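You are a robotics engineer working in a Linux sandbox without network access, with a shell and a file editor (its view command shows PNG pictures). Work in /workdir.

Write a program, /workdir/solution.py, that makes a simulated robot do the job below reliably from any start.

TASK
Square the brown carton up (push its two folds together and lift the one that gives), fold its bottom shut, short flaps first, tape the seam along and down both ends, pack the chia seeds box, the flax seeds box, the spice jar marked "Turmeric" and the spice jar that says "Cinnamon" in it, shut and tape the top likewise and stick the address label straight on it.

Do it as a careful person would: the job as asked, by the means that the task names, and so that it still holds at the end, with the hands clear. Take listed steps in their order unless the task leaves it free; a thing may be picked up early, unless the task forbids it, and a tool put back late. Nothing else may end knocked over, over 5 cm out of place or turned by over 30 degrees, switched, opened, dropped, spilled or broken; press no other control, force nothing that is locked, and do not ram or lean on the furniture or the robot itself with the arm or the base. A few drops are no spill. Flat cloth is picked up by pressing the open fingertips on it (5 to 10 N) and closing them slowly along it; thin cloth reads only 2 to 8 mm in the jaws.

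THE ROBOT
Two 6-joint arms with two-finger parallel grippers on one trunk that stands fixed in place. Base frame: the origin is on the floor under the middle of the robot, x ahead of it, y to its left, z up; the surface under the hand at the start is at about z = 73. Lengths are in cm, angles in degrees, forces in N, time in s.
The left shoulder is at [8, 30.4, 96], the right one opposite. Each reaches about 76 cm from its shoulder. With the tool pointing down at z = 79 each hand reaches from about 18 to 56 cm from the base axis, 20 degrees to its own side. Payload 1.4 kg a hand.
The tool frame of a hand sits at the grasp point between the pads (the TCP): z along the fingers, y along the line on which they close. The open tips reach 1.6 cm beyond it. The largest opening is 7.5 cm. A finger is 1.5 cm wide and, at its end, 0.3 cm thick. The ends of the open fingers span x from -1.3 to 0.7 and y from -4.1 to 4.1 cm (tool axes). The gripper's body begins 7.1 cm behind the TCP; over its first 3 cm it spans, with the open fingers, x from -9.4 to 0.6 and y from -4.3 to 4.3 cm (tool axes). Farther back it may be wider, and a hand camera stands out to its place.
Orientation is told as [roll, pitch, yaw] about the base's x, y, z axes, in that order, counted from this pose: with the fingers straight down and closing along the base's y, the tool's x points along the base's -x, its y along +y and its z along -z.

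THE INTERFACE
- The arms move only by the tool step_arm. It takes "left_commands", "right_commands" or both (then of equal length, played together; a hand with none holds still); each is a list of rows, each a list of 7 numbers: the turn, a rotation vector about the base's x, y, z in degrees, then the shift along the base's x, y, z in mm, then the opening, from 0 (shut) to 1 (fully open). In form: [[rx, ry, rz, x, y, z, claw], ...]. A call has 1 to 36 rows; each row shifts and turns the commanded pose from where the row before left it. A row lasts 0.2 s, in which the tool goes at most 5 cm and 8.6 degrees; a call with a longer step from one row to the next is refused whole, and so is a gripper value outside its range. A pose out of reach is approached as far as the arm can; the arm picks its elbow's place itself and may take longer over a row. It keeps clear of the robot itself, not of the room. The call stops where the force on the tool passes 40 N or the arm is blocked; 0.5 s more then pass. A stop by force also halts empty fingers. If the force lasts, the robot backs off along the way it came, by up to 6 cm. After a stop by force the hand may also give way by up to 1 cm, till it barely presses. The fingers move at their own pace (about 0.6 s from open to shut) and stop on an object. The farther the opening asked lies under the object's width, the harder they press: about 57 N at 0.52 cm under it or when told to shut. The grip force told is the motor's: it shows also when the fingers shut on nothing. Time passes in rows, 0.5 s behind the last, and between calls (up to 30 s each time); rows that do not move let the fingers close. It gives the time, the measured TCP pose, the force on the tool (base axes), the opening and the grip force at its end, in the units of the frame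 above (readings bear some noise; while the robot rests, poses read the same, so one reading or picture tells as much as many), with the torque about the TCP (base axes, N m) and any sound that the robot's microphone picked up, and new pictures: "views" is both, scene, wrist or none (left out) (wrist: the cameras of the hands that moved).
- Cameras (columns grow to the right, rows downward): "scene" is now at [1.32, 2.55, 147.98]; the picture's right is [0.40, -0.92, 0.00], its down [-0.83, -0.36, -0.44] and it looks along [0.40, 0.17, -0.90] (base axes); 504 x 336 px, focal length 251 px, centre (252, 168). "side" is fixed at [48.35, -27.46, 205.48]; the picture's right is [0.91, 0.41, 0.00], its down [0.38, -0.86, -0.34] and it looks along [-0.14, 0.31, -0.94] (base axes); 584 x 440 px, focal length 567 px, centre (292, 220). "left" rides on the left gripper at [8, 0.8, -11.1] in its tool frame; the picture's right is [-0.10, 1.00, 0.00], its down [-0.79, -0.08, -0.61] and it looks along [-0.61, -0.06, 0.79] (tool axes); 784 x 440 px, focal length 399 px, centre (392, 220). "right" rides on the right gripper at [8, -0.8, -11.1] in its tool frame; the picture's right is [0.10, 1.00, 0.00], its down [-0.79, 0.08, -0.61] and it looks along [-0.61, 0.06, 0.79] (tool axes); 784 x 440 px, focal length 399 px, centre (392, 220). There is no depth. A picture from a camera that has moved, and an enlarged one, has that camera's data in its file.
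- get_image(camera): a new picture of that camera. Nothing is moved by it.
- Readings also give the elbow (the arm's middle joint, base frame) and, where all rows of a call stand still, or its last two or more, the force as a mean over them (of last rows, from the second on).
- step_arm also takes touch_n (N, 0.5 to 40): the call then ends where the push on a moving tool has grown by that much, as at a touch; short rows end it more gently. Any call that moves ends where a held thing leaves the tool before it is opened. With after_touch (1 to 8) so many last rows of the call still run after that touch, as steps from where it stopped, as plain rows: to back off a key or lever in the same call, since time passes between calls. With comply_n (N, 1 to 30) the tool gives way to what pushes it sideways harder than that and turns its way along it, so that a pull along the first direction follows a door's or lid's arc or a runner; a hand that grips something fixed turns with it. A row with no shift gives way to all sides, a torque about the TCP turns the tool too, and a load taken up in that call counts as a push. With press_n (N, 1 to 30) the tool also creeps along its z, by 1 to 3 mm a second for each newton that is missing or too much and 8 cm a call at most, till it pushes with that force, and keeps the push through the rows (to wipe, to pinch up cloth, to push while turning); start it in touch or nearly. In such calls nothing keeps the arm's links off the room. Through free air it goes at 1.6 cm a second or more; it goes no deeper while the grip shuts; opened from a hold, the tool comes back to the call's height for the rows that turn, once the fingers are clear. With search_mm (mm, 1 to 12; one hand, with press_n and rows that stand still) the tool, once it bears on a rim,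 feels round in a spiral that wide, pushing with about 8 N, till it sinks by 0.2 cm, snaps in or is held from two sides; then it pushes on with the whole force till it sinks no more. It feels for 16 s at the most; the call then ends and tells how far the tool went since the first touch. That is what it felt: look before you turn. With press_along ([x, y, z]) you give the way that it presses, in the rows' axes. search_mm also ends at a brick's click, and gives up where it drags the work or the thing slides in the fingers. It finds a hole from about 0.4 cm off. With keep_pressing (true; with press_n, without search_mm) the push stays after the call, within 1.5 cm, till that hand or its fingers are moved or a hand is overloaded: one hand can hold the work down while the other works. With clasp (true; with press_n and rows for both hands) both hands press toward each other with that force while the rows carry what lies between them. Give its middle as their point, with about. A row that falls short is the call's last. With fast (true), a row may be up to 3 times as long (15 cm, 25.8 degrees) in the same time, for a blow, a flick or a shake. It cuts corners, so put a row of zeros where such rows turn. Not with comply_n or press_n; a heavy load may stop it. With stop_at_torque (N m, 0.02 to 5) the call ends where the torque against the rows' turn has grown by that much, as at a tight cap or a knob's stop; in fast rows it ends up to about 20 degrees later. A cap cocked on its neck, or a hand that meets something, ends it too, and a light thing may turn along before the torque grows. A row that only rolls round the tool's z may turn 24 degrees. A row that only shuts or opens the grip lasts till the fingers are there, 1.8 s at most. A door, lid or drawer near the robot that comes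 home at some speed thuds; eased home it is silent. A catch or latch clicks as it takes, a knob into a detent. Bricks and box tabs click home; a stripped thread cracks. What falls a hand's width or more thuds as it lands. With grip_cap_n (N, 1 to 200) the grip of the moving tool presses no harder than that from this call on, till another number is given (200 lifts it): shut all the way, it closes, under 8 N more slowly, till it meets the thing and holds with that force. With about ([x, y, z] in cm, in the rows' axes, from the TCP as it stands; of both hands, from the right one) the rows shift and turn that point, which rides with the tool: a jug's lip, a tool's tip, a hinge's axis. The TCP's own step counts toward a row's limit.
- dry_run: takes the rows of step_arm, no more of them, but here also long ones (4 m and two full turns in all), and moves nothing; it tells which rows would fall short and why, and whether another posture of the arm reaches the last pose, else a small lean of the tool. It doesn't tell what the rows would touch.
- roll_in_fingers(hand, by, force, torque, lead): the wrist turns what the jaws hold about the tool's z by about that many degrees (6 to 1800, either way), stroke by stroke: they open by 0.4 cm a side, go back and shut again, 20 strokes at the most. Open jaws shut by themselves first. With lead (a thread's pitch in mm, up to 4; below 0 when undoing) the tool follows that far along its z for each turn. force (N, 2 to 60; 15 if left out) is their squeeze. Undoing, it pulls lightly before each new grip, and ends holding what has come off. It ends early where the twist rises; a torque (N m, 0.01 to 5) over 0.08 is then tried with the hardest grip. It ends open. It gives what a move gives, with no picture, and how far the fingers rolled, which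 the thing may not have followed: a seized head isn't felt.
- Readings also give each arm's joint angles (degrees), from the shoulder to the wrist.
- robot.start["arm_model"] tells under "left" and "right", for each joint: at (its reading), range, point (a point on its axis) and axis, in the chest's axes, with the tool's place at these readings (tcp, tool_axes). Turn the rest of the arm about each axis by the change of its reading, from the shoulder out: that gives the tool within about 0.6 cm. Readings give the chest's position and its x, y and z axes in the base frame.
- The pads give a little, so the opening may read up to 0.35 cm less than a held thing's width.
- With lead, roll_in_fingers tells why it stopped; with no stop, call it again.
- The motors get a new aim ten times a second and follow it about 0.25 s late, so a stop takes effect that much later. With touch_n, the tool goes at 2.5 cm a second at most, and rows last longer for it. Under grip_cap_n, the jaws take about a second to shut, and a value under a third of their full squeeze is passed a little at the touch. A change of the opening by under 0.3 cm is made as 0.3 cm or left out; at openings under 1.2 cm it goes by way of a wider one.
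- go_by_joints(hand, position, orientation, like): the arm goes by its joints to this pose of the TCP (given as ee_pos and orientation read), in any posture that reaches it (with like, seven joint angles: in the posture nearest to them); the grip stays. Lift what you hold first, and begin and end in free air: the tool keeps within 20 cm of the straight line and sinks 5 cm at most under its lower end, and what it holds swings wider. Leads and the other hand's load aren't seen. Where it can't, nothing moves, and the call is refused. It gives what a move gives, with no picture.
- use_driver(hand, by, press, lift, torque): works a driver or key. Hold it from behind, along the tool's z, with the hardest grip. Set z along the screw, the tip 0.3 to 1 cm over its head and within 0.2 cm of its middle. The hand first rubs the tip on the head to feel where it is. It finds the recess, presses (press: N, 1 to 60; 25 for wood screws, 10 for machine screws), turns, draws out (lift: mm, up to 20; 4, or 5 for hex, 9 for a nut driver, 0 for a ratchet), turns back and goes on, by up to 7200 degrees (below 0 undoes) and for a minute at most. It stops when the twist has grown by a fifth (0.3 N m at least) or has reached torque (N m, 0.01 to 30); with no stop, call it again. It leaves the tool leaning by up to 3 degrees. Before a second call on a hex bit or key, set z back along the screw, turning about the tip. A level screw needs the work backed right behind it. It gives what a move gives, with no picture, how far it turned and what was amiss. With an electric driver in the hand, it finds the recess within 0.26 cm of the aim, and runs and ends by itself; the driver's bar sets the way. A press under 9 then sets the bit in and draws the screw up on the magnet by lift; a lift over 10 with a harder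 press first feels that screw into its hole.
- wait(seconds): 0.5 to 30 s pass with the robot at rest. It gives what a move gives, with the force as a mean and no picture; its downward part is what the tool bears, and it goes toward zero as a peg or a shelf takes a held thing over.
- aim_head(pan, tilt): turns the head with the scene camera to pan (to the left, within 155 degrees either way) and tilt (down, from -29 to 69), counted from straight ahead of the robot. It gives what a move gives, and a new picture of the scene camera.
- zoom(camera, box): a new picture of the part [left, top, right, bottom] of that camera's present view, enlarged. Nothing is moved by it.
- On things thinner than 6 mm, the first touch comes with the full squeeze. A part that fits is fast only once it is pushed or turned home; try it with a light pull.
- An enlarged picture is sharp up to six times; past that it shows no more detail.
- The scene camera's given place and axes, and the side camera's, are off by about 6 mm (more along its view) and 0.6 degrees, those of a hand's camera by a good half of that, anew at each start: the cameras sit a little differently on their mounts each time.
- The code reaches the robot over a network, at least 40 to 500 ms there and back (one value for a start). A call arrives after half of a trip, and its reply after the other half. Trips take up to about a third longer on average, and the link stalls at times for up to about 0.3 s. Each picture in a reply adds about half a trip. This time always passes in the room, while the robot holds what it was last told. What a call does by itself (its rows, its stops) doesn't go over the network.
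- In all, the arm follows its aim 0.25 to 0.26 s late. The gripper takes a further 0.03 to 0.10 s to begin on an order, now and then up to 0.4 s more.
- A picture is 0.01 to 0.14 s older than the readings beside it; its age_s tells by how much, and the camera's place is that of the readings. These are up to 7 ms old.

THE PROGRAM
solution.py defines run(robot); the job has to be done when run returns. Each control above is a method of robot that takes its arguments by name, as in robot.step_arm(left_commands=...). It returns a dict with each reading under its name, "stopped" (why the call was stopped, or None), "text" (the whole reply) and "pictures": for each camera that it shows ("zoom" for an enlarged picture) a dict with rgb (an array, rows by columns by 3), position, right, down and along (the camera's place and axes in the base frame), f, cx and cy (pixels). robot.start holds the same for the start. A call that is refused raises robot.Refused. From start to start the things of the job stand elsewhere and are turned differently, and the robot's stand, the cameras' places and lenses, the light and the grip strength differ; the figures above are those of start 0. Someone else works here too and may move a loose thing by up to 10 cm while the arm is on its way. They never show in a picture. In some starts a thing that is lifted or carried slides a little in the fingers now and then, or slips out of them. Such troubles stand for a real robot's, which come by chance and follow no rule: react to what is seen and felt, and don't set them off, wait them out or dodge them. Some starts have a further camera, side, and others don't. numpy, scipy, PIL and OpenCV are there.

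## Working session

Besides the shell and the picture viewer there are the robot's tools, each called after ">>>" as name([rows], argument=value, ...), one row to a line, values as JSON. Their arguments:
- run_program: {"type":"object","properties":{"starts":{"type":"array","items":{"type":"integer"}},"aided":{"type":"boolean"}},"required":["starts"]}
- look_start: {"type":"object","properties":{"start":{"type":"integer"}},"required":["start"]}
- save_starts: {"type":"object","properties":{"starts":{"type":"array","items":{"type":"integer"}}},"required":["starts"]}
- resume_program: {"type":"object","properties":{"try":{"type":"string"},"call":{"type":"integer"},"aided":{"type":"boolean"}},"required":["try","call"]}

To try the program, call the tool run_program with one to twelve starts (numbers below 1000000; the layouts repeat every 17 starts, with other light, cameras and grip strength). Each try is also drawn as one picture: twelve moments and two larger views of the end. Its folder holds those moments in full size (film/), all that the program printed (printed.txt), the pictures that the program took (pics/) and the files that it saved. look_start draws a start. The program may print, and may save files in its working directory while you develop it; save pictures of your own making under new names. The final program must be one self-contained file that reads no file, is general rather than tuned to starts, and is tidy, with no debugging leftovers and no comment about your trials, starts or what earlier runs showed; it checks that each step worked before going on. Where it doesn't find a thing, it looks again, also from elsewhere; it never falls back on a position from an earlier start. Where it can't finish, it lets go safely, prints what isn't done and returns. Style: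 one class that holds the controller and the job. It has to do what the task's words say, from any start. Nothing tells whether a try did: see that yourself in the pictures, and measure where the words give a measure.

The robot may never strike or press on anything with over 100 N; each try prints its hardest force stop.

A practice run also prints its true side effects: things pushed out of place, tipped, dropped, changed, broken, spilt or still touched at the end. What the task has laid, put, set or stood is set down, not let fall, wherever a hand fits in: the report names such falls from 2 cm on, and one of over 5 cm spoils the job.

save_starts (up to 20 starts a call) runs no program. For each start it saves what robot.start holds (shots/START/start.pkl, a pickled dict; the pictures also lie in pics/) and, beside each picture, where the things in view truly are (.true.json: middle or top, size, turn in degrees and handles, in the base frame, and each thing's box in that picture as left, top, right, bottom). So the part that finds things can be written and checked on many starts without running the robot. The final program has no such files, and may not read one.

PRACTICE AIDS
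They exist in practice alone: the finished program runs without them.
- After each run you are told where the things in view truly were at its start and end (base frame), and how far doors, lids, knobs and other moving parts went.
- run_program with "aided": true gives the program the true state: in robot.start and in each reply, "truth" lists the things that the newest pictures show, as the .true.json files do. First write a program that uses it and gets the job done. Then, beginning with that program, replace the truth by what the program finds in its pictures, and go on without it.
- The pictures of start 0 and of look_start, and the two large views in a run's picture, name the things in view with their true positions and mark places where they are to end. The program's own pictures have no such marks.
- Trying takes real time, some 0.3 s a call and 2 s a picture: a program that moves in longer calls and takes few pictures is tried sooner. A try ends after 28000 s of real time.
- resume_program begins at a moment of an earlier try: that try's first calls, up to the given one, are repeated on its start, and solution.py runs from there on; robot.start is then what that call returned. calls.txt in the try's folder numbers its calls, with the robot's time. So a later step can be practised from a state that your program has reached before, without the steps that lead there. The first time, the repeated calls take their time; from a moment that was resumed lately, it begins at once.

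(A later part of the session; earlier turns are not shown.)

```bash
cd /workdir && cat src/m_job.py src/z_run.py src/j_tape.py src/j_gun.py
```

```text
    # ------------------------------------------------------------ the job

    def lying(self):
        return abs(self.carton['frame'][2, 2]) < .5

    def upended(self):
        """The carton's state if it were stood on the end that points away from the robot."""
        frame = turn(self.carton['frame'][:3, 0], -90) @ self.carton['frame']
        return dict(self.carton, frame=self.resting(frame, *self.carton['frame'][:2, 3]))

    def set_upright(self, place):
        """Stands the lying carton up at a place."""
        for _ in range(3):
            if not self.lying():
                return
            before = self.carton
            self.stand_up(*self.free_place(*place))
            self.check_carton(before, flaps=5)
        raise Trouble('the carton does not stand')

    def lay_over(self):
        """Tips the carton, whose upper end is taped shut, on to its side."""
        for _ in range(3):
            if self.lying():
                return
            before = self.carton
            self.tumble_carton((50, self.free_place(46, -16, -90)[1]))
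            self.check_carton(before, skew=0)
        raise Trouble('the carton does not tip over')

    def back_off(self, hand):
        """Stops a hand's pushing, lets go of a flap and draws the hand a little away from all that it is near."""
        frame = self.hand_pose(hand)
        self.move(hand, frame, step=3)
        if not self.load[hand] and self.opening[hand] == 0 and self.width(hand) > .1:
            self.grip(hand, min(self.width(hand) + 1.5, FULL_OPENING))
        directions = unit([Z, Z - frame[:3, 2], .2 * Z - frame[:3, 2], Z - X, Z + Y, Z - Y])
        ways = shift(directions[:, None] * np.array([1, 2.5, 4, 6])[:, None]) @ frame
        angles, margin = self.solve(hand, ways)
        room = np.minimum(self.clearance(hand, angles, self.obstacles()), 2).mean(1)
        if room.max() < 2 and margin.min(1).max() > 0:
            self.move(hand, *ways[np.argmax(room - 9 * (margin.min(1) < 0))], step=1.2)

    def put_down(self, hand):
        """Sets what a hand holds back where it was taken; the label stays in the fingers."""
        name = self.load[hand]['name']
        if name == 'tape gun':
            self.lay_gun(self.things[name])
        elif name != 'label':
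            down = self.load[hand]['taken']
            self.travel(hand, shift(6 * Z) @ down)
            self.move(hand, down, step=.8, hold=2)
            self.load[hand] = None
            self.grip(hand, 6.2)
            self.note_thing(name, self.things[name])
            self.move(hand, shift(7 * Z) @ down)

    def free_hands(self):
        for hand in SIDE:
            if self.load[hand] and self.load[hand]['name'] != 'label' and self.width(hand) < 1:
                self.load[hand] = None
        for hand in sorted(SIDE, key=lambda hand: bool(self.load[hand])):
            self.back_off(hand)
        for hand in sorted(SIDE, key=lambda hand: bool(self.load[hand])):
            if self.load[hand]:
                self.put_down(hand)
            self.park(hand)

    def recover(self):
        """Frees the hands and looks where everything is now."""
        self.free_hands()
        if self.solids['unknown']:
            return
        picture = self.overview()
        self.take_tone_of_wood(picture)
        for name in THINGS:
            if name not in self.packed and not (name == 'label' and self.label_plan and self.label_plan['peeled']):
                self.find_thing(name, picture)
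        if not self.lying():
            self.check_carton(flaps=12)
        elif self.carton['skew'] < 80:
            if self.measure_lying_carton() < .24:
                self.find_flat_carton(picture)
        else:
            self.check_carton(self.upended())

    def steps(self):
        def closing(end):
            return [(f'fold the short {end} flaps', self.shut_short_flaps), (f'fold the long {end} flaps', self.shut_long_flaps),
                    (f'tape the {end}', self.tape_shut)]

        return [('look the table over', self.survey), ('square the carton up', self.square_up),
                ('stand the carton bottom up', lambda: self.set_upright(FOLDING_PLACE)), *closing('bottom'),
                ('tip the carton over', self.lay_over), ('stand the carton upright', lambda: self.set_upright(PACKING_PLACE)),
                *((f'pack the {name}', lambda name=name: self.pack(name)) for name in PLACES), *closing('top'),
                ('stick the label on', self.stick_label), ('put the tape gun back', self.return_gun),
                ('take the hands away', self.park)]

    def insist(self, step):
        """Tries a step a few times. Returns None once it has worked, else what went wrong."""
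        for attempt in range(4):
            try:
                if attempt:
                    self.recover()
                step()
                return None
            except (Trouble, self.robot.Refused) as error:
                trouble = str(error)
                self.note('TROUBLE', trouble)
        return trouble

    def do_job(self):
        steps = self.steps()
        for index, (_, step) in enumerate(steps):
            trouble = self.insist(step)
            if trouble:
                self.insist(self.free_hands)
                print(f'Gave up: {trouble}. Not done:', ', '.join(name for name, _ in steps[index:]))
                return
        print('The carton is packed, taped and labelled.')


def run(robot):
    CartonPacker(robot).do_job()

    # ------------------------------------------------------------ taping

    def roller_way(self, path):
        """Waypoints for the gun. A row has the roller's place along the seam and over it, the tilt and the push."""
        along, over, tilt, push_along, push_up = np.array(path, float).T
        top, held = carton_top(self.carton), self.load['right']['frame']
        frames = (top @ shift(np.outer(along, X) + np.outer(over, Z)) @ turn(Y, tilt) @ pose(np.column_stack([-Z, X, -Y]))
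                  @ shift(-ROLLER) @ np.linalg.inv(held))
        pushes = np.outer(push_along, top[:3, 0]) + np.outer(push_up, Z)
        return [pushing(frame, push, apply(held, ROLLER)) for frame, push in zip(frames, pushes)]

    def roller_place(self):
        """Where the roller is along the seam, across it and over it."""
        return apply(np.linalg.inv(carton_top(self.carton)) @ self.hand_pose('right') @ self.load['right']['frame'], ROLLER)

    def gun_sweep(self, way):
        """The balls that the right arm and the gun pass through on a way."""
        centres, radii = self.along('right', np.array([frame for frame, _ in way]))
        return centres.reshape(-1, 3), np.tile(radii, len(way))

    def hold_long_flaps(self, other):
        """Presses both long flaps shut with the left fingers near the seam's left end."""
        angles, openings = np.array([45, 60, 75, 90]), [7.5, 7.5, 6.8, 4.9, 3.8, 3.4]
        heights = np.r_[9, 6, 4.6 * cos(angles) + .1]
        lean, side = grid([35, 45, 55], [1, -1])
        grips = tool(np.outer(sin(lean), X) - np.outer(cos(lean), Z), -np.outer(side, X), np.zeros(3))
        aside = 3.2 * (sin(self.carton['upper'][NEAR]) - sin(self.carton['upper'][FAR]))
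        tips = np.column_stack([np.full(6, -5), aside * np.array([1, 1, 1, .5, 0, 0]), heights])
        way = self.choose('hold the long flaps', 'left', carton_top(self.carton) @ shift(tips) @ grips[:, None],
                          self.obstacles(['carton']), abs(lean - 45) / 20, opening=np.array(openings), other=other)
        self.travel('left', way[0], FULL_OPENING, hold=0)
        self.move('left', way[1], step=1.2)
        for frame, angle, opening in zip(way[2:], angles, openings[2:]):
            self.move('left', pushing(frame, -16 * sin(angle) * Z), opening=opening)
        self.carton, = self.with_flaps([90], NEAR, FAR)

    def hold_edge(self, other):
        """Moves the left fingertips from the seam to the far edge of the carton's top, and presses there."""
        place, lean, heading, roll = grid([-6, -2, 2, 6], [30, 45, 58], [-90, -65, -40, -15, 10], [0, 45, -45, 90, -90, 180])
        ahead = np.column_stack([cos(heading), sin(heading), 0 * heading])
        grips = tool(ahead * sin(lean)[:, None] - np.outer(cos(lean), Z), -ahead, np.outer(place, X) + (WIDTH / 2 - .9) * Y)
        ways = carton_top(self.carton) @ shift([(0, 0, 3.5), (0, 0, .3)]) @ (grips @ turn(Z, roll))[:, None]
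        above, down = self.choose('steady the carton', 'left', ways, self.obstacles(), abs(lean - 30) / 40 + abs(place) / 15
                                  + abs(sin(roll)) / 5, opening=0, tips=4, other=other)
        seam = self.aim['left'][0]
        self.move('left', seam, shift(3.5 * Z) @ seam)
        self.travel('left', above, 0, hold=0)
        self.move('left', down, pushing(down, -16 * Z), step=1)
        return down

    def roll_tape(self, path, backing=None, **options):
        """Leads the roller along a path, against the left hand's hold if given. Returns whether tape was heard to run."""
        ways = {'right': self.roller_way(path)}
        if backing is not None:
            along = carton_top(self.carton)[:3, 0]
            ways['left'] = [pushing(backing, -16 * Z - .7 * row[3] * along) for row in path]
        self.heard = ''
        self.follow(ways, **{'step': .6, 'hold': 2, **options})
        self.note('roll', self.roller_place(), self.heard)
        return 'rip' in self.heard

    def tape_seam(self):
        """Runs tape up the right end wall, along the seam and down the left end wall, and cuts it there."""
        end = LENGTH / 2 + BOARD + ROLLER_RADIUS
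        on, low = ROLLER_RADIUS, -5.3
        up = [(end + 2, low, 5, 0, 0), (end, low, 5, 0, 0), (end, low, 5, -5, 0), (end, -.4, 5, -5, 0)]
        over = [(end, -.4, 5, 0, 0), (end + .7, -.4, 5, 0, 0), (end + .7, 2, 5, 0, 0), (end - 2.2, 2, 5, 0, 0),
                (end - 2.2, on, 5, 0, 0), (end - 2.2, on, 5, 0, -6), (1, on, 0, 0, -6)]
        along = [(-4, on, -20, 0, -6), (-7, on, -45, 0, -6), (-8.3, on, -58, 0, -5)]
        down = [(-8.5, 1.3, -58, 0, 0), (-end - .5, 1.3, -58, 0, 0), (-end - .6, -1.2, -58, 0, 0),
                (-end, -1.2, -58, 0, 0), (-end, -1.2, -58, 5, 0), (-end, low, -58, 5, 0)]
        cut = [(-end, low, tilt, 5, 0) for tilt in (-38, -31, -24, -17)]
        self.travel('right', self.roller_way([(end + 5.5, -3, 5, 0, 0)])[0][0], hold=3)
        self.measure_gun()
        self.hold_long_flaps(self.gun_sweep(self.roller_way(up + over)))
        self.roll_tape(up[:1], step=1.5)
        self.roll_tape(up[1:3], hold=3)
        stuck = self.roll_tape(up[3:])
        self.roll_tape(over[:5], step=.8)
        stuck &= self.roll_tape(over[5:])
        backing = self.hold_edge(self.gun_sweep(self.roller_way(over[-1:] + along + down + cut[:1])))
        stuck &= self.roll_tape(along, backing)
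        self.roll_tape(down[:3], backing)
        self.roll_tape(down[3:5], backing, hold=3)
        stuck &= self.roll_tape(down[5:], backing)
        for row in cut:
            self.roll_tape([row], backing)
            if 'snap' in self.heard:
                break
        self.roll_tape([(*row[:3], 0, 0), (-end - 3, low + 1, row[2], 0, 0), (-end - 3, 4, row[2], 0, 0)], backing, step=1.5, hold=0)
        self.move('left', backing, shift(4 * Z) @ backing, hold=0)
        self.park('left')
        return stuck

    def taped_share(self):
        """How much of the seam, and of the end wall's upper part that the head sees, shows the colour of tape."""
        top = carton_top(self.carton)
        self.clear_view(corners(slab(top, (LENGTH + 2, WIDTH), 0)))
        picture = self.look(corners(box(top, (-12, -8, -6), (12, 8, 0))), 4)

        def blueness(points):
            return tones(sample(picture['rgb'], project(picture, apply(top, points))[None])[0])[:, 1]

        def strip(across):
            return blueness(np.column_stack(grid(np.linspace(-8, 8, 17), across, [-.3])))

        def tail(across):
            return blueness(np.column_stack(grid([-LENGTH / 2 - BOARD], across, np.linspace(-1.2, -3.6, 5))))

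        self.note('tape', [np.median(part(across)) for part in (strip, tail) for across in ([-.8, .8], [-5, 5])])
        return [np.mean(part([-.8, .8]) < np.median(part([-5, 5])) - .3) for part in (strip, tail)]

    def tape_shut(self):
        """Tapes the seam, lays the gun down and looks whether the tape holds the flaps."""
        self.place_carton(*self.free_place(*TAPING_PLACE))
        self.fetch_gun()
        stuck = self.tape_seam()
        self.lay_gun(self.things['tape gun'])
        self.check_carton(*self.with_flaps([42], NEAR, FAR), skew=0, flaps=(6, 0, 6, 0))
        shares = self.taped_share()
        self.note('taped', stuck, shares)
        if min(shares) < .7 or self.carton['upper'][[NEAR, FAR]].min() < 78:
            raise Trouble('the tape does not hold the seam')
        self.carton['upper'] = np.full(4, 90.)

    # ------------------------------------------------------------ the tape gun

    def look_for_gun(self):
        points = corners(slab(self.solids['trays'][1][0], (46, 46), 4))
        self.clear_view(np.concatenate([corners(solid) for solid in self.solids['tape gun']]))
        picture = self.look(points)
        self.take_tone_of_wood(picture)
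        self.find_gun(picture)

    def gun_ways(self, places, camera_side):
        """For places (x, y, yaw) of the lying gun and for several grips: poses over the handle and at it, and a rating."""
        lean, place = ([TAPING_LEAN], [-5.8]) if camera_side > 0 else grid([28, 40, 15, 0, -10], [-7.3])
        grips = gun_grip(camera_side, np.array(lean), np.array(place))
        frames = standing(*np.transpose(places), GUN_LEVEL)[:, None] @ grips
        ways = shift([8 * Z, 3 * Z, 0 * Z]) @ frames[:, :, None]
        rating = self.rate('right', ways.reshape(-1, 3, 4, 4), self.obstacles(['tape gun']), opening=5, tips=4)
        return ways, rating.reshape(ways.shape[:2]), grips

    def take_gun(self, camera_side):
        """Takes the gun by its handle and lifts it, with the hand's camera towards its nose (1) or away (-1)."""
        place = self.things['tape gun']
        (ways,), (rating,), grips = self.gun_ways([place], camera_side)
        index = self.best('take the tape gun', rating)
        way = ways[index]
        self.travel('right', way[0], 5, hold=0)
        self.move('right', *way[1:], step=1, hold=2)
        self.grip('right', 0, hold=6, grip_cap_n=200)
        if not 1.6 < self.width('right') < 2.8:
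            self.grip('right', 5)
            self.move('right', way[0])
            raise Trouble('did not get hold of the tape gun')
        grip = np.linalg.inv(standing(*place, GUN_LEVEL)) @ self.hand_pose('right')
        grip[1, 3] = grips[index][1, 3]
        self.load['right'] = gun_load(grip)
        self.solids['tape gun'] = []
        self.move('right', way[1], way[0], step=1.2)

    def measure_gun(self):
        """Corrects how the gun sits in the hand, from the head's view of it. Returns how well it fits."""
        held, hand = self.load['right']['frame'], self.hand_pose('right')
        picture = self.look(np.concatenate([corners(solid) for solid in gun_solids(hand @ held)]))

        def changed(values):
            return shift(values[:3]) @ pose(spin(values[3:])) @ held

        guesses = [(0, 0, 0, 0, angle, 0) for angle in (0, -6, 6, -14, 14)]
        values, quality = fit_best([picture], lambda v: gun_model(hand @ changed(v)), guesses, (.5, .3, .3, 1.2, 4, 1.2), keep=2)
        self.note('gun', values, quality)
        self.load['right'] = gun_load(np.linalg.inv(changed(values)))
        return quality

    def lay_gun(self, place):
        """Lays the held gun down at a place (x, y, yaw)."""
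        frame = standing(*place, GUN_LEVEL)
        down = frame @ np.linalg.inv(self.load['right']['frame'])
        self.travel('right', shift(6 * Z) @ down, hold=0)
        self.move('right', shift(1.5 * Z) @ down, shift(-.3 * Z) @ down, step=.7, hold=2)
        self.load['right'] = None
        self.move('right', down)
        self.grip('right', 5)
        self.things['tape gun'], self.solids['tape gun'] = np.array(place), gun_solids(frame)
        self.move('right', shift(8 * Z) @ down, hold=0)

    def turn_gun_for_taping(self):
        """Turns the gun on its tray until the wrist can take it with its camera towards the nose."""
        x, y, yaw = self.things['tape gun']
        if self.gun_ways([(x, y, yaw)], 1)[1].max() > .3:
            return
        tray = self.solids['trays'][1][0]
        places = np.column_stack(grid(tray[0, 3] + np.array([-3, 0, 3]), tray[1, 3] + np.array([-2, 0]), np.arange(0, 70, 5)))
        rating = np.minimum(self.gun_ways(places, 1)[1].max(1), self.gun_ways(places, -1)[1].max(1))
        place = places[self.best('turn the tape gun', rating, np.linalg.norm((places - (x, y, yaw)) * (.05, .05, .01), axis=1))]
        self.take_gun(-1)
        self.lay_gun(place)
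        self.look_for_gun()

    def fetch_gun(self):
        self.look_for_gun()
        if self.gun_home is None:
            self.gun_home = self.things['tape gun']
        self.turn_gun_for_taping()
        self.take_gun(1)

    def return_gun(self):
        """Puts the gun back as it lay."""
        for _ in range(3):
            self.look_for_gun()
            apart = self.things['tape gun'] - self.gun_home
            if np.linalg.norm(apart[:2]) < 2 and abs(wrap(apart[2])) < 12:
                return
            self.take_gun(-1)
            self.lay_gun(self.gun_home)
        raise Trouble('the tape gun does not lie as it did')
```

```bash
cd /workdir && cat src/a_geometry.py src/b_models.py
```

```text
"""Squares up a flat carton, tapes its bottom, packs it, tapes its top and labels it.

Lengths are in cm, angles in degrees and forces in N. Poses are 4 x 4 matrices in the base frame.
"""
import copy
import itertools
import math

import cv2
import numpy as np
from scipy.optimize import least_squares
from scipy.spatial.transform import Rotation

X, Y, Z = np.eye(3)
SIDE = {'left': 1, 'right': -1}
OTHER = {'left': 'right', 'right': 'left'}
TABLE = 73.0

# ---------------------------------------------------------------- the arms

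LOWER = np.array([-148., -88, 2, -88, 2, -118])
UPPER = np.array([173., 118, 175, 88, 178, 118])
STIFFNESS = np.array([80., 80, 80, 10, 10, 10]) * 100 * math.pi / 180  # N cm per degree
DOWN = np.diag([-1., 1, -1])
FULL_OPENING = 7.5
TIP = 1.6  # from the TCP to the fingers' ends

# Balls that fill a finger (x, z, radius; the tip first) and the rest of a hand (x, y, z, radius).
FINGER_BALLS = np.array([
    (-.55, 1.45, .15), (.45, 1.45, .15), (-1.6, .3, .3), (.3, .3, .35), (-2.6, -.9, .45), (.1, -.9, .5),
    (-3.7, -2.1, .6), (-.2, -2.3, .8), (-4.9, -3.4, .8), (-.7, -4.2, 1.3), (-6.6, -5.1, 1.), (-.8, -5.8, 1.4),
    (-8.4, -6.2, 1.1), (-3.4, -4.8, 1.4), (-5.3, -5.7, 1.4)])
HAND_BALLS = np.array(
    [(x, y, -7.4, 1.3) for x in (-8.1, -5.6, -3.2, -.7) for y in (-3, 0, 3)]
    + [(-4.4, 0, -11, 3.), (-4.4, 0, -14, 3.), (-8, 0, -10, 1.6)]
    + [(x, 0, -12.3, .6) for x in (0, 2, 4, 6)] + [(8.6, 0, -12, 1.9)])
# The radii of the balls along an arm from wrist to shoulder, and how much more room the controller keeps between arms.
LINK_RADII = np.array([3.6, 4, 4.2, 4.2, 4.2, 4.2, 4.4, 4.8, 5.5, 4.6, 4.6, 4.8, 6.5])
LINK_MARGINS = np.array([0, 1, 1.2, 1.2, 1, 1.5, 2.8, 2.4, 2, .5, 0, 0, 0])


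class Trouble(Exception):
    """A step did not work out."""


def unit(v):
    v = np.asarray(v, float)
    return v / np.linalg.norm(v, axis=-1, keepdims=True)


def sin(angle):
    return np.sin(np.radians(angle))


def cos(angle):
    return np.cos(np.radians(angle))


def wrap(angle, period=360):
    return (angle + period / 2) % period - period / 2


def pose(rotation=np.eye(3), position=(0, 0, 0)):
    rotation, position = np.asarray(rotation, float), np.asarray(position, float)
    result = np.zeros(np.broadcast_shapes(rotation.shape[:-2], position.shape[:-1]) + (4, 4))
    result[..., :3, :3], result[..., :3, 3], result[..., 3, 3] = rotation, position, 1
    return result


def shift(offset):
    return pose(position=offset)


def spin(vector):
    """The rotation matrices of rotation vectors."""
    vector = np.asarray(vector, float)
    return Rotation.from_rotvec(vector.reshape(-1, 3), degrees=True).as_matrix().reshape(vector.shape + (3,))


def turn(axis, angle, about=(0, 0, 0)):
    rotation = spin(np.multiply.outer(angle, axis))
    return pose(rotation, about - rotation @ np.asarray(about, float))


def standing(x, y, yaw, z=TABLE):
    return shift(np.stack(np.broadcast_arrays(x, y, z), -1)) @ turn(Z, yaw)


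def yaw_of(frame):
    return np.degrees(np.arctan2(frame[..., 1, 0], frame[..., 0, 0]))


def apply(frame, points):
    """Points (n, 3) or one point, taken from a frame (or many) to its parent."""
    points = np.asarray(points, float)
    if points.ndim == 1:
        return frame[..., :3, :3] @ points + frame[..., :3, 3]
    return points @ np.swapaxes(frame[..., :3, :3], -1, -2) + frame[..., None, :3, 3]


def between(first, second):
    """The rotation vectors that turn the first poses into the second."""
    change = second[..., :3, :3] @ np.swapaxes(first[..., :3, :3], -1, -2)
    return Rotation.from_matrix(change.reshape(-1, 3, 3)).as_rotvec(degrees=True).reshape(change.shape[:-1])


def tool(along, camera_side, tip):
    """The pose of a hand whose fingers point along a direction and end at a point."""
    z = unit(along)
    y = unit(np.cross(z, camera_side))
    return pose(np.stack(np.broadcast_arrays(np.cross(y, z), y, z), -1), tip - TIP * z)


def pushing(frame, force, at=TIP * Z, torque=0):
    """A waypoint at which a hand exerts a force at a point of its own."""
    return frame, np.r_[force, np.cross(frame[:3, :3] @ at, force) + torque]


def grid(*ranges):
    """All combinations of the values, as one array for each range."""
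    return [values.ravel() for values in np.meshgrid(*ranges, indexing='ij')]


def forward(hand, angles):
    """The tool's pose, and a point on each joint's axis and the axis itself."""
    side = SIDE[hand]
    q1, q2, q3, q4, q5, q6 = np.moveaxis(np.asarray(angles, float), -1, 0)[..., None]
    out = cos(q1) * X - side * sin(q1) * Y
    across = np.cross(Z, out)

    def pitched(angle):
        return cos(angle) * out + sin(angle) * Z

    base = np.array([6, 30 * side, 96]) + 0 * out
    shoulder = base + 2 * out
    elbow = shoulder + 26.4 * pitched(90 - q2)
    wrist = elbow + 24.5 * pitched(90 - q2 - q3) + 6 * pitched(180 - q2 - q3)
    link, up = pitched(90 - q2 - q3 - q4), pitched(180 - q2 - q3 - q4)
    swivel = wrist + 7.4 * link
    z = sin(q5) * link - side * cos(q5) * across
    x = -cos(q6) * up + side * sin(q6) * np.cross(z, up)
    frame = pose(np.stack([x, np.cross(z, x), z], -1), swivel + 16.63 * z + 4.4 * x)
    points = np.stack([base, shoulder, elbow, wrist, swivel, swivel], -2)
    axes = np.stack([-side * Z + 0 * out, across, across, across, side * up, -side * z], -2)
    return frame, points, axes


def inverse(hand, frame):
    """Joint angles for tool poses, and by how many cm the arm could still stretch."""
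    side = SIDE[hand]
    x, z = frame[..., :3, 0], frame[..., :3, 2]
    swivel = frame[..., :3, 3] - 16.63 * z - 4.4 * x - (6, 30 * side, 96)
    out = unit(swivel * (1, 1, 0))
    across = np.cross(Z, out)
    sideways = (z * across).sum(-1)
    link = unit(z - across * sideways[..., None] + 1e-9 * out)
    wrist = swivel - 7.4 * link
    radius, height = (wrist * out).sum(-1) - 2, wrist[..., 2]
    span, forearm = np.hypot(radius, height), math.hypot(24.5, 6)
    upper = np.arctan2(height, radius) + np.arccos(np.clip((26.4**2 + span**2 - forearm**2) / (52.8 * span), -1, 1))
    lower = np.arctan2(height - 26.4 * np.sin(upper), radius - 26.4 * np.cos(upper)) - math.atan2(6, 24.5)
    under = np.cross(across, link)
    angles = np.degrees(np.stack([
        -side * np.arctan2(out[..., 1], out[..., 0]), math.pi / 2 - upper, upper - lower,
        lower - np.arctan2(link[..., 2], (link * out).sum(-1)),
        math.pi / 2 + side * np.arcsin(np.clip(sideways, -1, 1)),
        -side * np.arctan2((x * np.cross(z, under)).sum(-1), (x * under).sum(-1))], -1))
    angles[..., 3] = wrap(angles[..., 3])
    return angles, 26.4 + forearm - span


def joint_torques(hand, angles, wrench):
    """The joints' torques (N cm) for a force and a torque about the TCP."""
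    frame, points, axes = forward(hand, angles)
    lever = frame[..., None, :3, 3] - points
    return (axes * (np.cross(lever, wrench[..., None, :3]) + wrench[..., None, 3:])).sum(-1)


def own_weight(hand, angles):
    """The torques (N m) of the arm's weight on its joints."""
    frame, points, axes = forward(hand, angles)
    centres = np.stack([points[..., 1:3, :].mean(-2), points[..., 2:4, :].mean(-2), points[..., 3:5, :].mean(-2),
                        apply(frame, (-3.5, 0, -10))], -2)
    borne = np.array([[0, 0, 0, 0], [1, 1, 1, 1], [0, 1, 1, 1], [0, 0, 1, 1], [0, 0, 0, 1], [0, 0, 0, 1]])
    lever = (borne * (.144, .096, .07, .085))[..., None] * (centres[..., None, :, :] - points[..., None, :])
    return (axes * np.cross(lever.sum(-2), -Z)).sum(-1)


def hand_balls(opening, load=np.zeros((0, 4))):
    """Centres, in the tool's frame, and radii of balls that fill a hand and its load, the fingertips first."""
    balls = np.vstack([[(x, side * r, z, r) for x, z, r in FINGER_BALLS for side in (1, -1)], HAND_BALLS, load])
    sides = np.r_[[.5, -.5] * len(FINGER_BALLS), np.zeros(len(HAND_BALLS) + len(load))]
    return balls[:, :3] + np.multiply.outer(opening, np.outer(sides, Y)), balls[:, 3]


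def arm_balls(hand, angles, opening, load):
    """Centres and radii of balls that fill an arm: fingertips first, then hand, load and links."""
    frame, points, axes = forward(hand, angles)
    local, sizes = hand_balls(opening, load)
    shoulder, elbow, wrist, swivel = (points[..., k, :] for k in (1, 2, 3, 4))
    crook = elbow + unit(np.cross(wrist - elbow, axes[..., 1, :]) + .245 * (wrist - elbow)) * 5
    links = [swivel, swivel + 5 * SIDE[hand] * axes[..., 4, :]]
    links += [wrist + (crook - wrist) * t for t in (0, .2, .4, .6, .8, 1)]
    links += [elbow + (shoulder - elbow) * t for t in (0, .25, .5, .75, 1)]
    return np.concatenate([apply(frame, local), np.stack(links, -2)], -2), np.r_[sizes, LINK_RADII]


def widened(radii):
    return np.r_[radii[:-len(LINK_RADII)], LINK_RADII + LINK_MARGINS]


def box(frame, low, high):
    """A box as (pose of its centre, half sizes)."""
    low, high = np.asarray(low, float), np.asarray(high, float)
    return frame @ shift((low + high) / 2), abs(high - low) / 2


def box_distance(points, solid):
    """How far points lie from a box; a moving box has a pose for each row of points."""
    frame, half = solid
    beyond = abs((points - frame[..., None, :3, 3]) @ frame[..., :3, :3]) - half
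    return np.linalg.norm(np.maximum(beyond, 0), axis=-1) + np.minimum(beyond.max(-1), 0)


def corners(solid):
    return apply(solid[0], np.array(list(itertools.product((-1, 1), repeat=3))) * solid[1])


# ---------------------------------------------------------------- pictures

def project(picture, points):
    """Column and row at which points show, counted from the first pixel's centre."""
    offset = np.asarray(points, float) - picture['position']
    depth = offset @ picture['along']
    return np.stack([picture['cx'] - .5 + picture['f'] * (offset @ picture['right']) / depth,
                     picture['cy'] - .5 + picture['f'] * (offset @ picture['down']) / depth], -1)


def rays(picture, pixels):
    pixels = (np.asarray(pixels, float) + .5 - (picture['cx'], picture['cy'])) / picture['f']
    return picture['along'] + pixels[..., :1] * picture['right'] + pixels[..., 1:] * picture['down']


def on_level(picture, pixels, height):
    """The points at a height that show at these pixels."""
    ray = rays(picture, pixels)
    return picture['position'] + ray * ((height - picture['position'][2]) / ray[..., 2])[..., None]


def camera_pose(picture):
    return pose(np.stack([picture['right'], picture['down'], picture['along']], -1), picture['position'])


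def seen_from(picture, frame):
    return dict(picture, right=frame[:3, 0], down=frame[:3, 1], along=frame[:3, 2], position=frame[:3, 3])


def sample(image, pixels):
    pixels = pixels.astype(np.float32)
    return cv2.remap(image, pixels[..., 0], pixels[..., 1], cv2.INTER_LINEAR)


# ---------------------------------------------------------------- the carton

# Inner measures of the carton; its frame has x along the long walls and z along the tube.
LENGTH, WIDTH, HEIGHT, BOARD, FLAP = 18., 13., 9.6, .35, 6.5
NEAR, RIGHT, FAR, LEFT = range(4)


def wall_frames(carton):
    """A frame in the middle of each wall's inner face, with x along the wall and y pointing inwards."""
    lean = WIDTH * np.array([cos(carton['skew']), sin(carton['skew']), 0])
    first, second = np.array([(-LENGTH / 2, -WIDTH / 2, 0), (LENGTH / 2, -WIDTH / 2, 0)])
    middles = (first + second) / 2, second + lean / 2, (first + second) / 2 + lean, first + lean / 2
    headings = 0, carton['skew'], 180, carton['skew'] + 180
    return [carton['frame'] @ shift(middle) @ turn(Z, heading) for middle, heading in zip(middles, headings)]


def flap_frame(carton, wall, angle, end=1):
    """A frame in the middle of a flap's crease, with z along the flap and y off its inner face."""
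    crease = HEIGHT / 2 - BOARD * (wall % 2)
    return wall_frames(carton)[wall] @ turn(Y, 90 - 90 * end) @ shift(crease * Z) @ turn(X, -np.asarray(angle))


def carton_panels(carton):
    panels = {}
    for wall, frame in enumerate(wall_frames(carton)):
        half, crease = (WIDTH if wall % 2 else LENGTH) / 2, HEIGHT / 2 - BOARD * (wall % 2)
        panels['wall', wall] = box(frame, (-half, -BOARD, -crease), (half, 0, crease))
        for name, end in (('upper', 1), ('lower', -1)):
            panels[name, wall] = box(flap_frame(carton, wall, carton[name][wall], end),
                                     (.2 - half, -BOARD, 0), (half - .2, 0, FLAP))
    return panels


def carton_top(carton):
    """A frame in the middle of the shut upper flaps' outer face, with x along their seam."""
    return carton['frame'] @ shift((WIDTH / 2 * cos(carton['skew']), WIDTH / 2 * (sin(carton['skew']) - 1), HEIGHT / 2 + BOARD))


def moving_panels(cartons):
    """The panels of a carton that passes through several states, each with one pose for each state."""
    states = [carton_panels(carton) for carton in cartons]
    return {name: (np.array([state[name][0] for state in states]), half) for name, (_, half) in states[0].items()}


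def lying_carton(x, y, yaw, skew):
    """The carton on its front wall, whose middle is at x, y."""
    frame = standing(x, y, yaw, TABLE + BOARD + WIDTH / 2) @ turn(X, 90)
    return {'frame': frame, 'skew': skew, 'upper': np.zeros(4), 'lower': np.zeros(4)}


def outline(solids):
    """Boxes as a model to fit: their edges and themselves."""
    solids = list(solids)
    return np.concatenate([box_edges(solid) for solid in solids]), solids


def drum(frame, radius, low, high):
    """A cylinder round a frame's z as a model to fit."""
    edges = np.concatenate([ring_edges(frame, z * Z, radius) for z in (low, high)])
    half = .97 * radius * np.array([cos(22.5), sin(22.5)])
    return edges, [box(frame @ turn(Z, angle), (*-half, low), (*half, high)) for angle in (0, 45, 90, 135)]


def joined(*models):
    return np.concatenate([edges for edges, _ in models]), [solid for _, solids in models for solid in solids]



# ---------------------------------------------------------------- the other things

TRAY_SIZE, TRAY_FLOOR = (24., 35.), TABLE + .5
PACKET_SIZE, JAR_RADIUS, GOODS_HEIGHT = (5.6, 3.6), 2.15, 7.4
LABEL_SIZE, FEEDER_HEIGHT = (9., 5.8), 7.5
# The tape gun lies on its side, with x towards its nose; it tapes with its -y ahead.
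GUN_LEVEL, GUN_WEIGHT, TAPING_LEAN = TRAY_FLOOR + 2.9, 4.5, 20
ROLL, ROLLER, ROLLER_RADIUS = np.array([3.7, .7, 0]), np.array([14.2, -5.22, 0]), 1.05


def slab(frame, size, height):
    return box(frame, (-size[0] / 2, -size[1] / 2, 0), (size[0] / 2, size[1] / 2, height))


def tray_model(values):
    return outline([slab(standing(*values), TRAY_SIZE, .9)])


def packet_model(values, floor=TRAY_FLOOR):
    return outline([slab(standing(*values, floor), np.subtract(PACKET_SIZE, .2), GOODS_HEIGHT - .1)])


def jar_model(values, floor=TRAY_FLOOR):
    frame = standing(*values[:2], 0, floor)
    return joined(drum(frame, JAR_RADIUS, .1, 4.6), drum(frame, 1.95, 5.5, 7.3))


def goods_solid(jar, frame):
    return slab(frame, (4.1, 4.1) if jar else PACKET_SIZE, GOODS_HEIGHT)


def goods_load(jar, grip):
    """What a hand has to know of a jar or packet that it holds."""
    if jar:
        balls = np.array([(0, 0, z, JAR_RADIUS) for z in (.8, 3, 5.2)])
    else:
        balls = np.array([(2.1 * x, 1.1 * y, z, .8) for x in (1, -1) for y in (1, -1) for z in (.5, 3.7, 6.8)])
    frame = np.linalg.inv(grip)
    return {'frame': frame, 'weight': 1., 'centre': apply(frame, 3.5 * Z),
            'balls': np.column_stack([apply(frame, balls[:, :3]), balls[:, 3]])}


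def feeder_model(values, floor=TRAY_FLOOR):
    """The label, whose free end points along x, and the feeder under it."""
    frame = standing(*values, floor + FEEDER_HEIGHT)
    return outline([slab(frame, LABEL_SIZE, .02), box(frame, (-9.75, -6, -FEEDER_HEIGHT), (2.05, 6, 0))])


def label_model(frame, droop=0):
    """The label's rim, with its nose drooping by so much."""
    x = np.linspace(.5, -.5, 5)
    side = np.column_stack([x * LABEL_SIZE[0], 0 * x + LABEL_SIZE[1] / 2, -droop * (.5 - x)**1.5])
    rim = apply(frame, np.vstack([side, side[::-1] * (1, -1, 1)]))
    return np.stack([rim, np.roll(rim, 1, 0)], 1), []


def label_load(grip):
    """What a hand has to know of the label that it holds."""
    balls = np.array([(x, y, -.3, .6) for x in (-4, -1.5, 1) for y in (-2.4, 0, 2.4)])
    frame = np.linalg.inv(grip)
    return {'name': 'label', 'frame': frame, 'weight': 0, 'centre': np.zeros(3),
            'balls': np.column_stack([apply(frame, balls[:, :3]), balls[:, 3]])}


def gun_model(frame):
    return joined(drum(frame @ shift(ROLL), 5.42, -2.43, 2.43), drum(frame @ shift(ROLL), 3.85, -2.45, 2.45),
                  drum(frame @ shift(ROLLER), 1., -2.68, 2.68), outline([box(frame, (-15.25, -3, -1.4), (-2.4, -1, 1.4))]))


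def gun_solids(frame):
    return [box(frame, (-1.7, -4.8, -2.9), (9.2, 6.2, 2.9)), box(frame, (-15.3, -3, -1.4), (-1.7, -1, 1.4)),
            box(frame, (8, -6.3, -2.9), (15.3, 0, 2.9))]


def gun_grip(camera_side, lean, place):
    """A hand's pose in the gun's frame as it holds the handle, with its camera towards the nose (1) or away (-1)."""
    along = np.multiply.outer(sin(lean), X) - np.multiply.outer(cos(lean), Z)
    return tool(along, camera_side * X, np.multiply.outer(place, X) + (0, -2, -.2) + TIP * along)


def gun_load(grip):
    """What a hand has to know of the gun that it holds: its pose, weight, centre and balls that fill it."""
    balls = np.array([(*ROLL + 2.9 * np.array([cos(a), sin(a), 0]), 3.1) for a in range(0, 360, 60)]
                     + [(x, -2, 0, 1.6) for x in (-14, -11, -8, -5, -2)]
                     + [(x, y, z, 1.2) for x, y in (ROLLER[:2], (11.5, -4), (14, -2.5), (11.5, -1)) for z in (-1.7, 1.7)])
    frame = np.linalg.inv(grip)
    return {'name': 'tape gun', 'frame': frame, 'weight': GUN_WEIGHT, 'centre': apply(frame, X),
            'balls': np.column_stack([apply(frame, balls[:, :3]), balls[:, 3]])}


def lying_gun_model(values):
    return gun_model(standing(*values, GUN_LEVEL))


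# For each thing: the level of its top, the top's tones against the tray's, its model and the turns to try.
THINGS = {
    'label': (TRAY_FLOOR + FEEDER_HEIGHT, (.2, .12, -.02), feeder_model, range(0, 360, 15)),
    'chia seeds box': (TRAY_FLOOR + GOODS_HEIGHT, (-.3, .3, -.33), packet_model, range(0, 180, 15)),
    'flax seeds box': (TRAY_FLOOR + GOODS_HEIGHT, (.2, .13, .01), packet_model, range(0, 180, 15)),
    'turmeric jar': (TRAY_FLOOR + 7.3, (-.32, -1.4, .55), jar_model, [0]),
    'cinnamon jar': (TRAY_FLOOR + 7.3, (-.8, -.52, -.03), jar_model, [0])}
# Where each of the goods is to stand in the carton, along and across it.
PLACES = {'chia seeds box': (3.3, 2.4), 'flax seeds box': (-3.3, 2.4), 'turmeric jar': (3.3, -3.5), 'cinnamon jar': (-3.3, -3.5)}
JARS = 'turmeric jar', 'cinnamon jar'
# Where (x, y, yaw) the arms are best able to work on the standing carton.
FOLDING_PLACE, TAPING_PLACE, PACKING_PLACE = (40, -16, -85), (44.5, -17, -48), (34.5, -11, -100)
```

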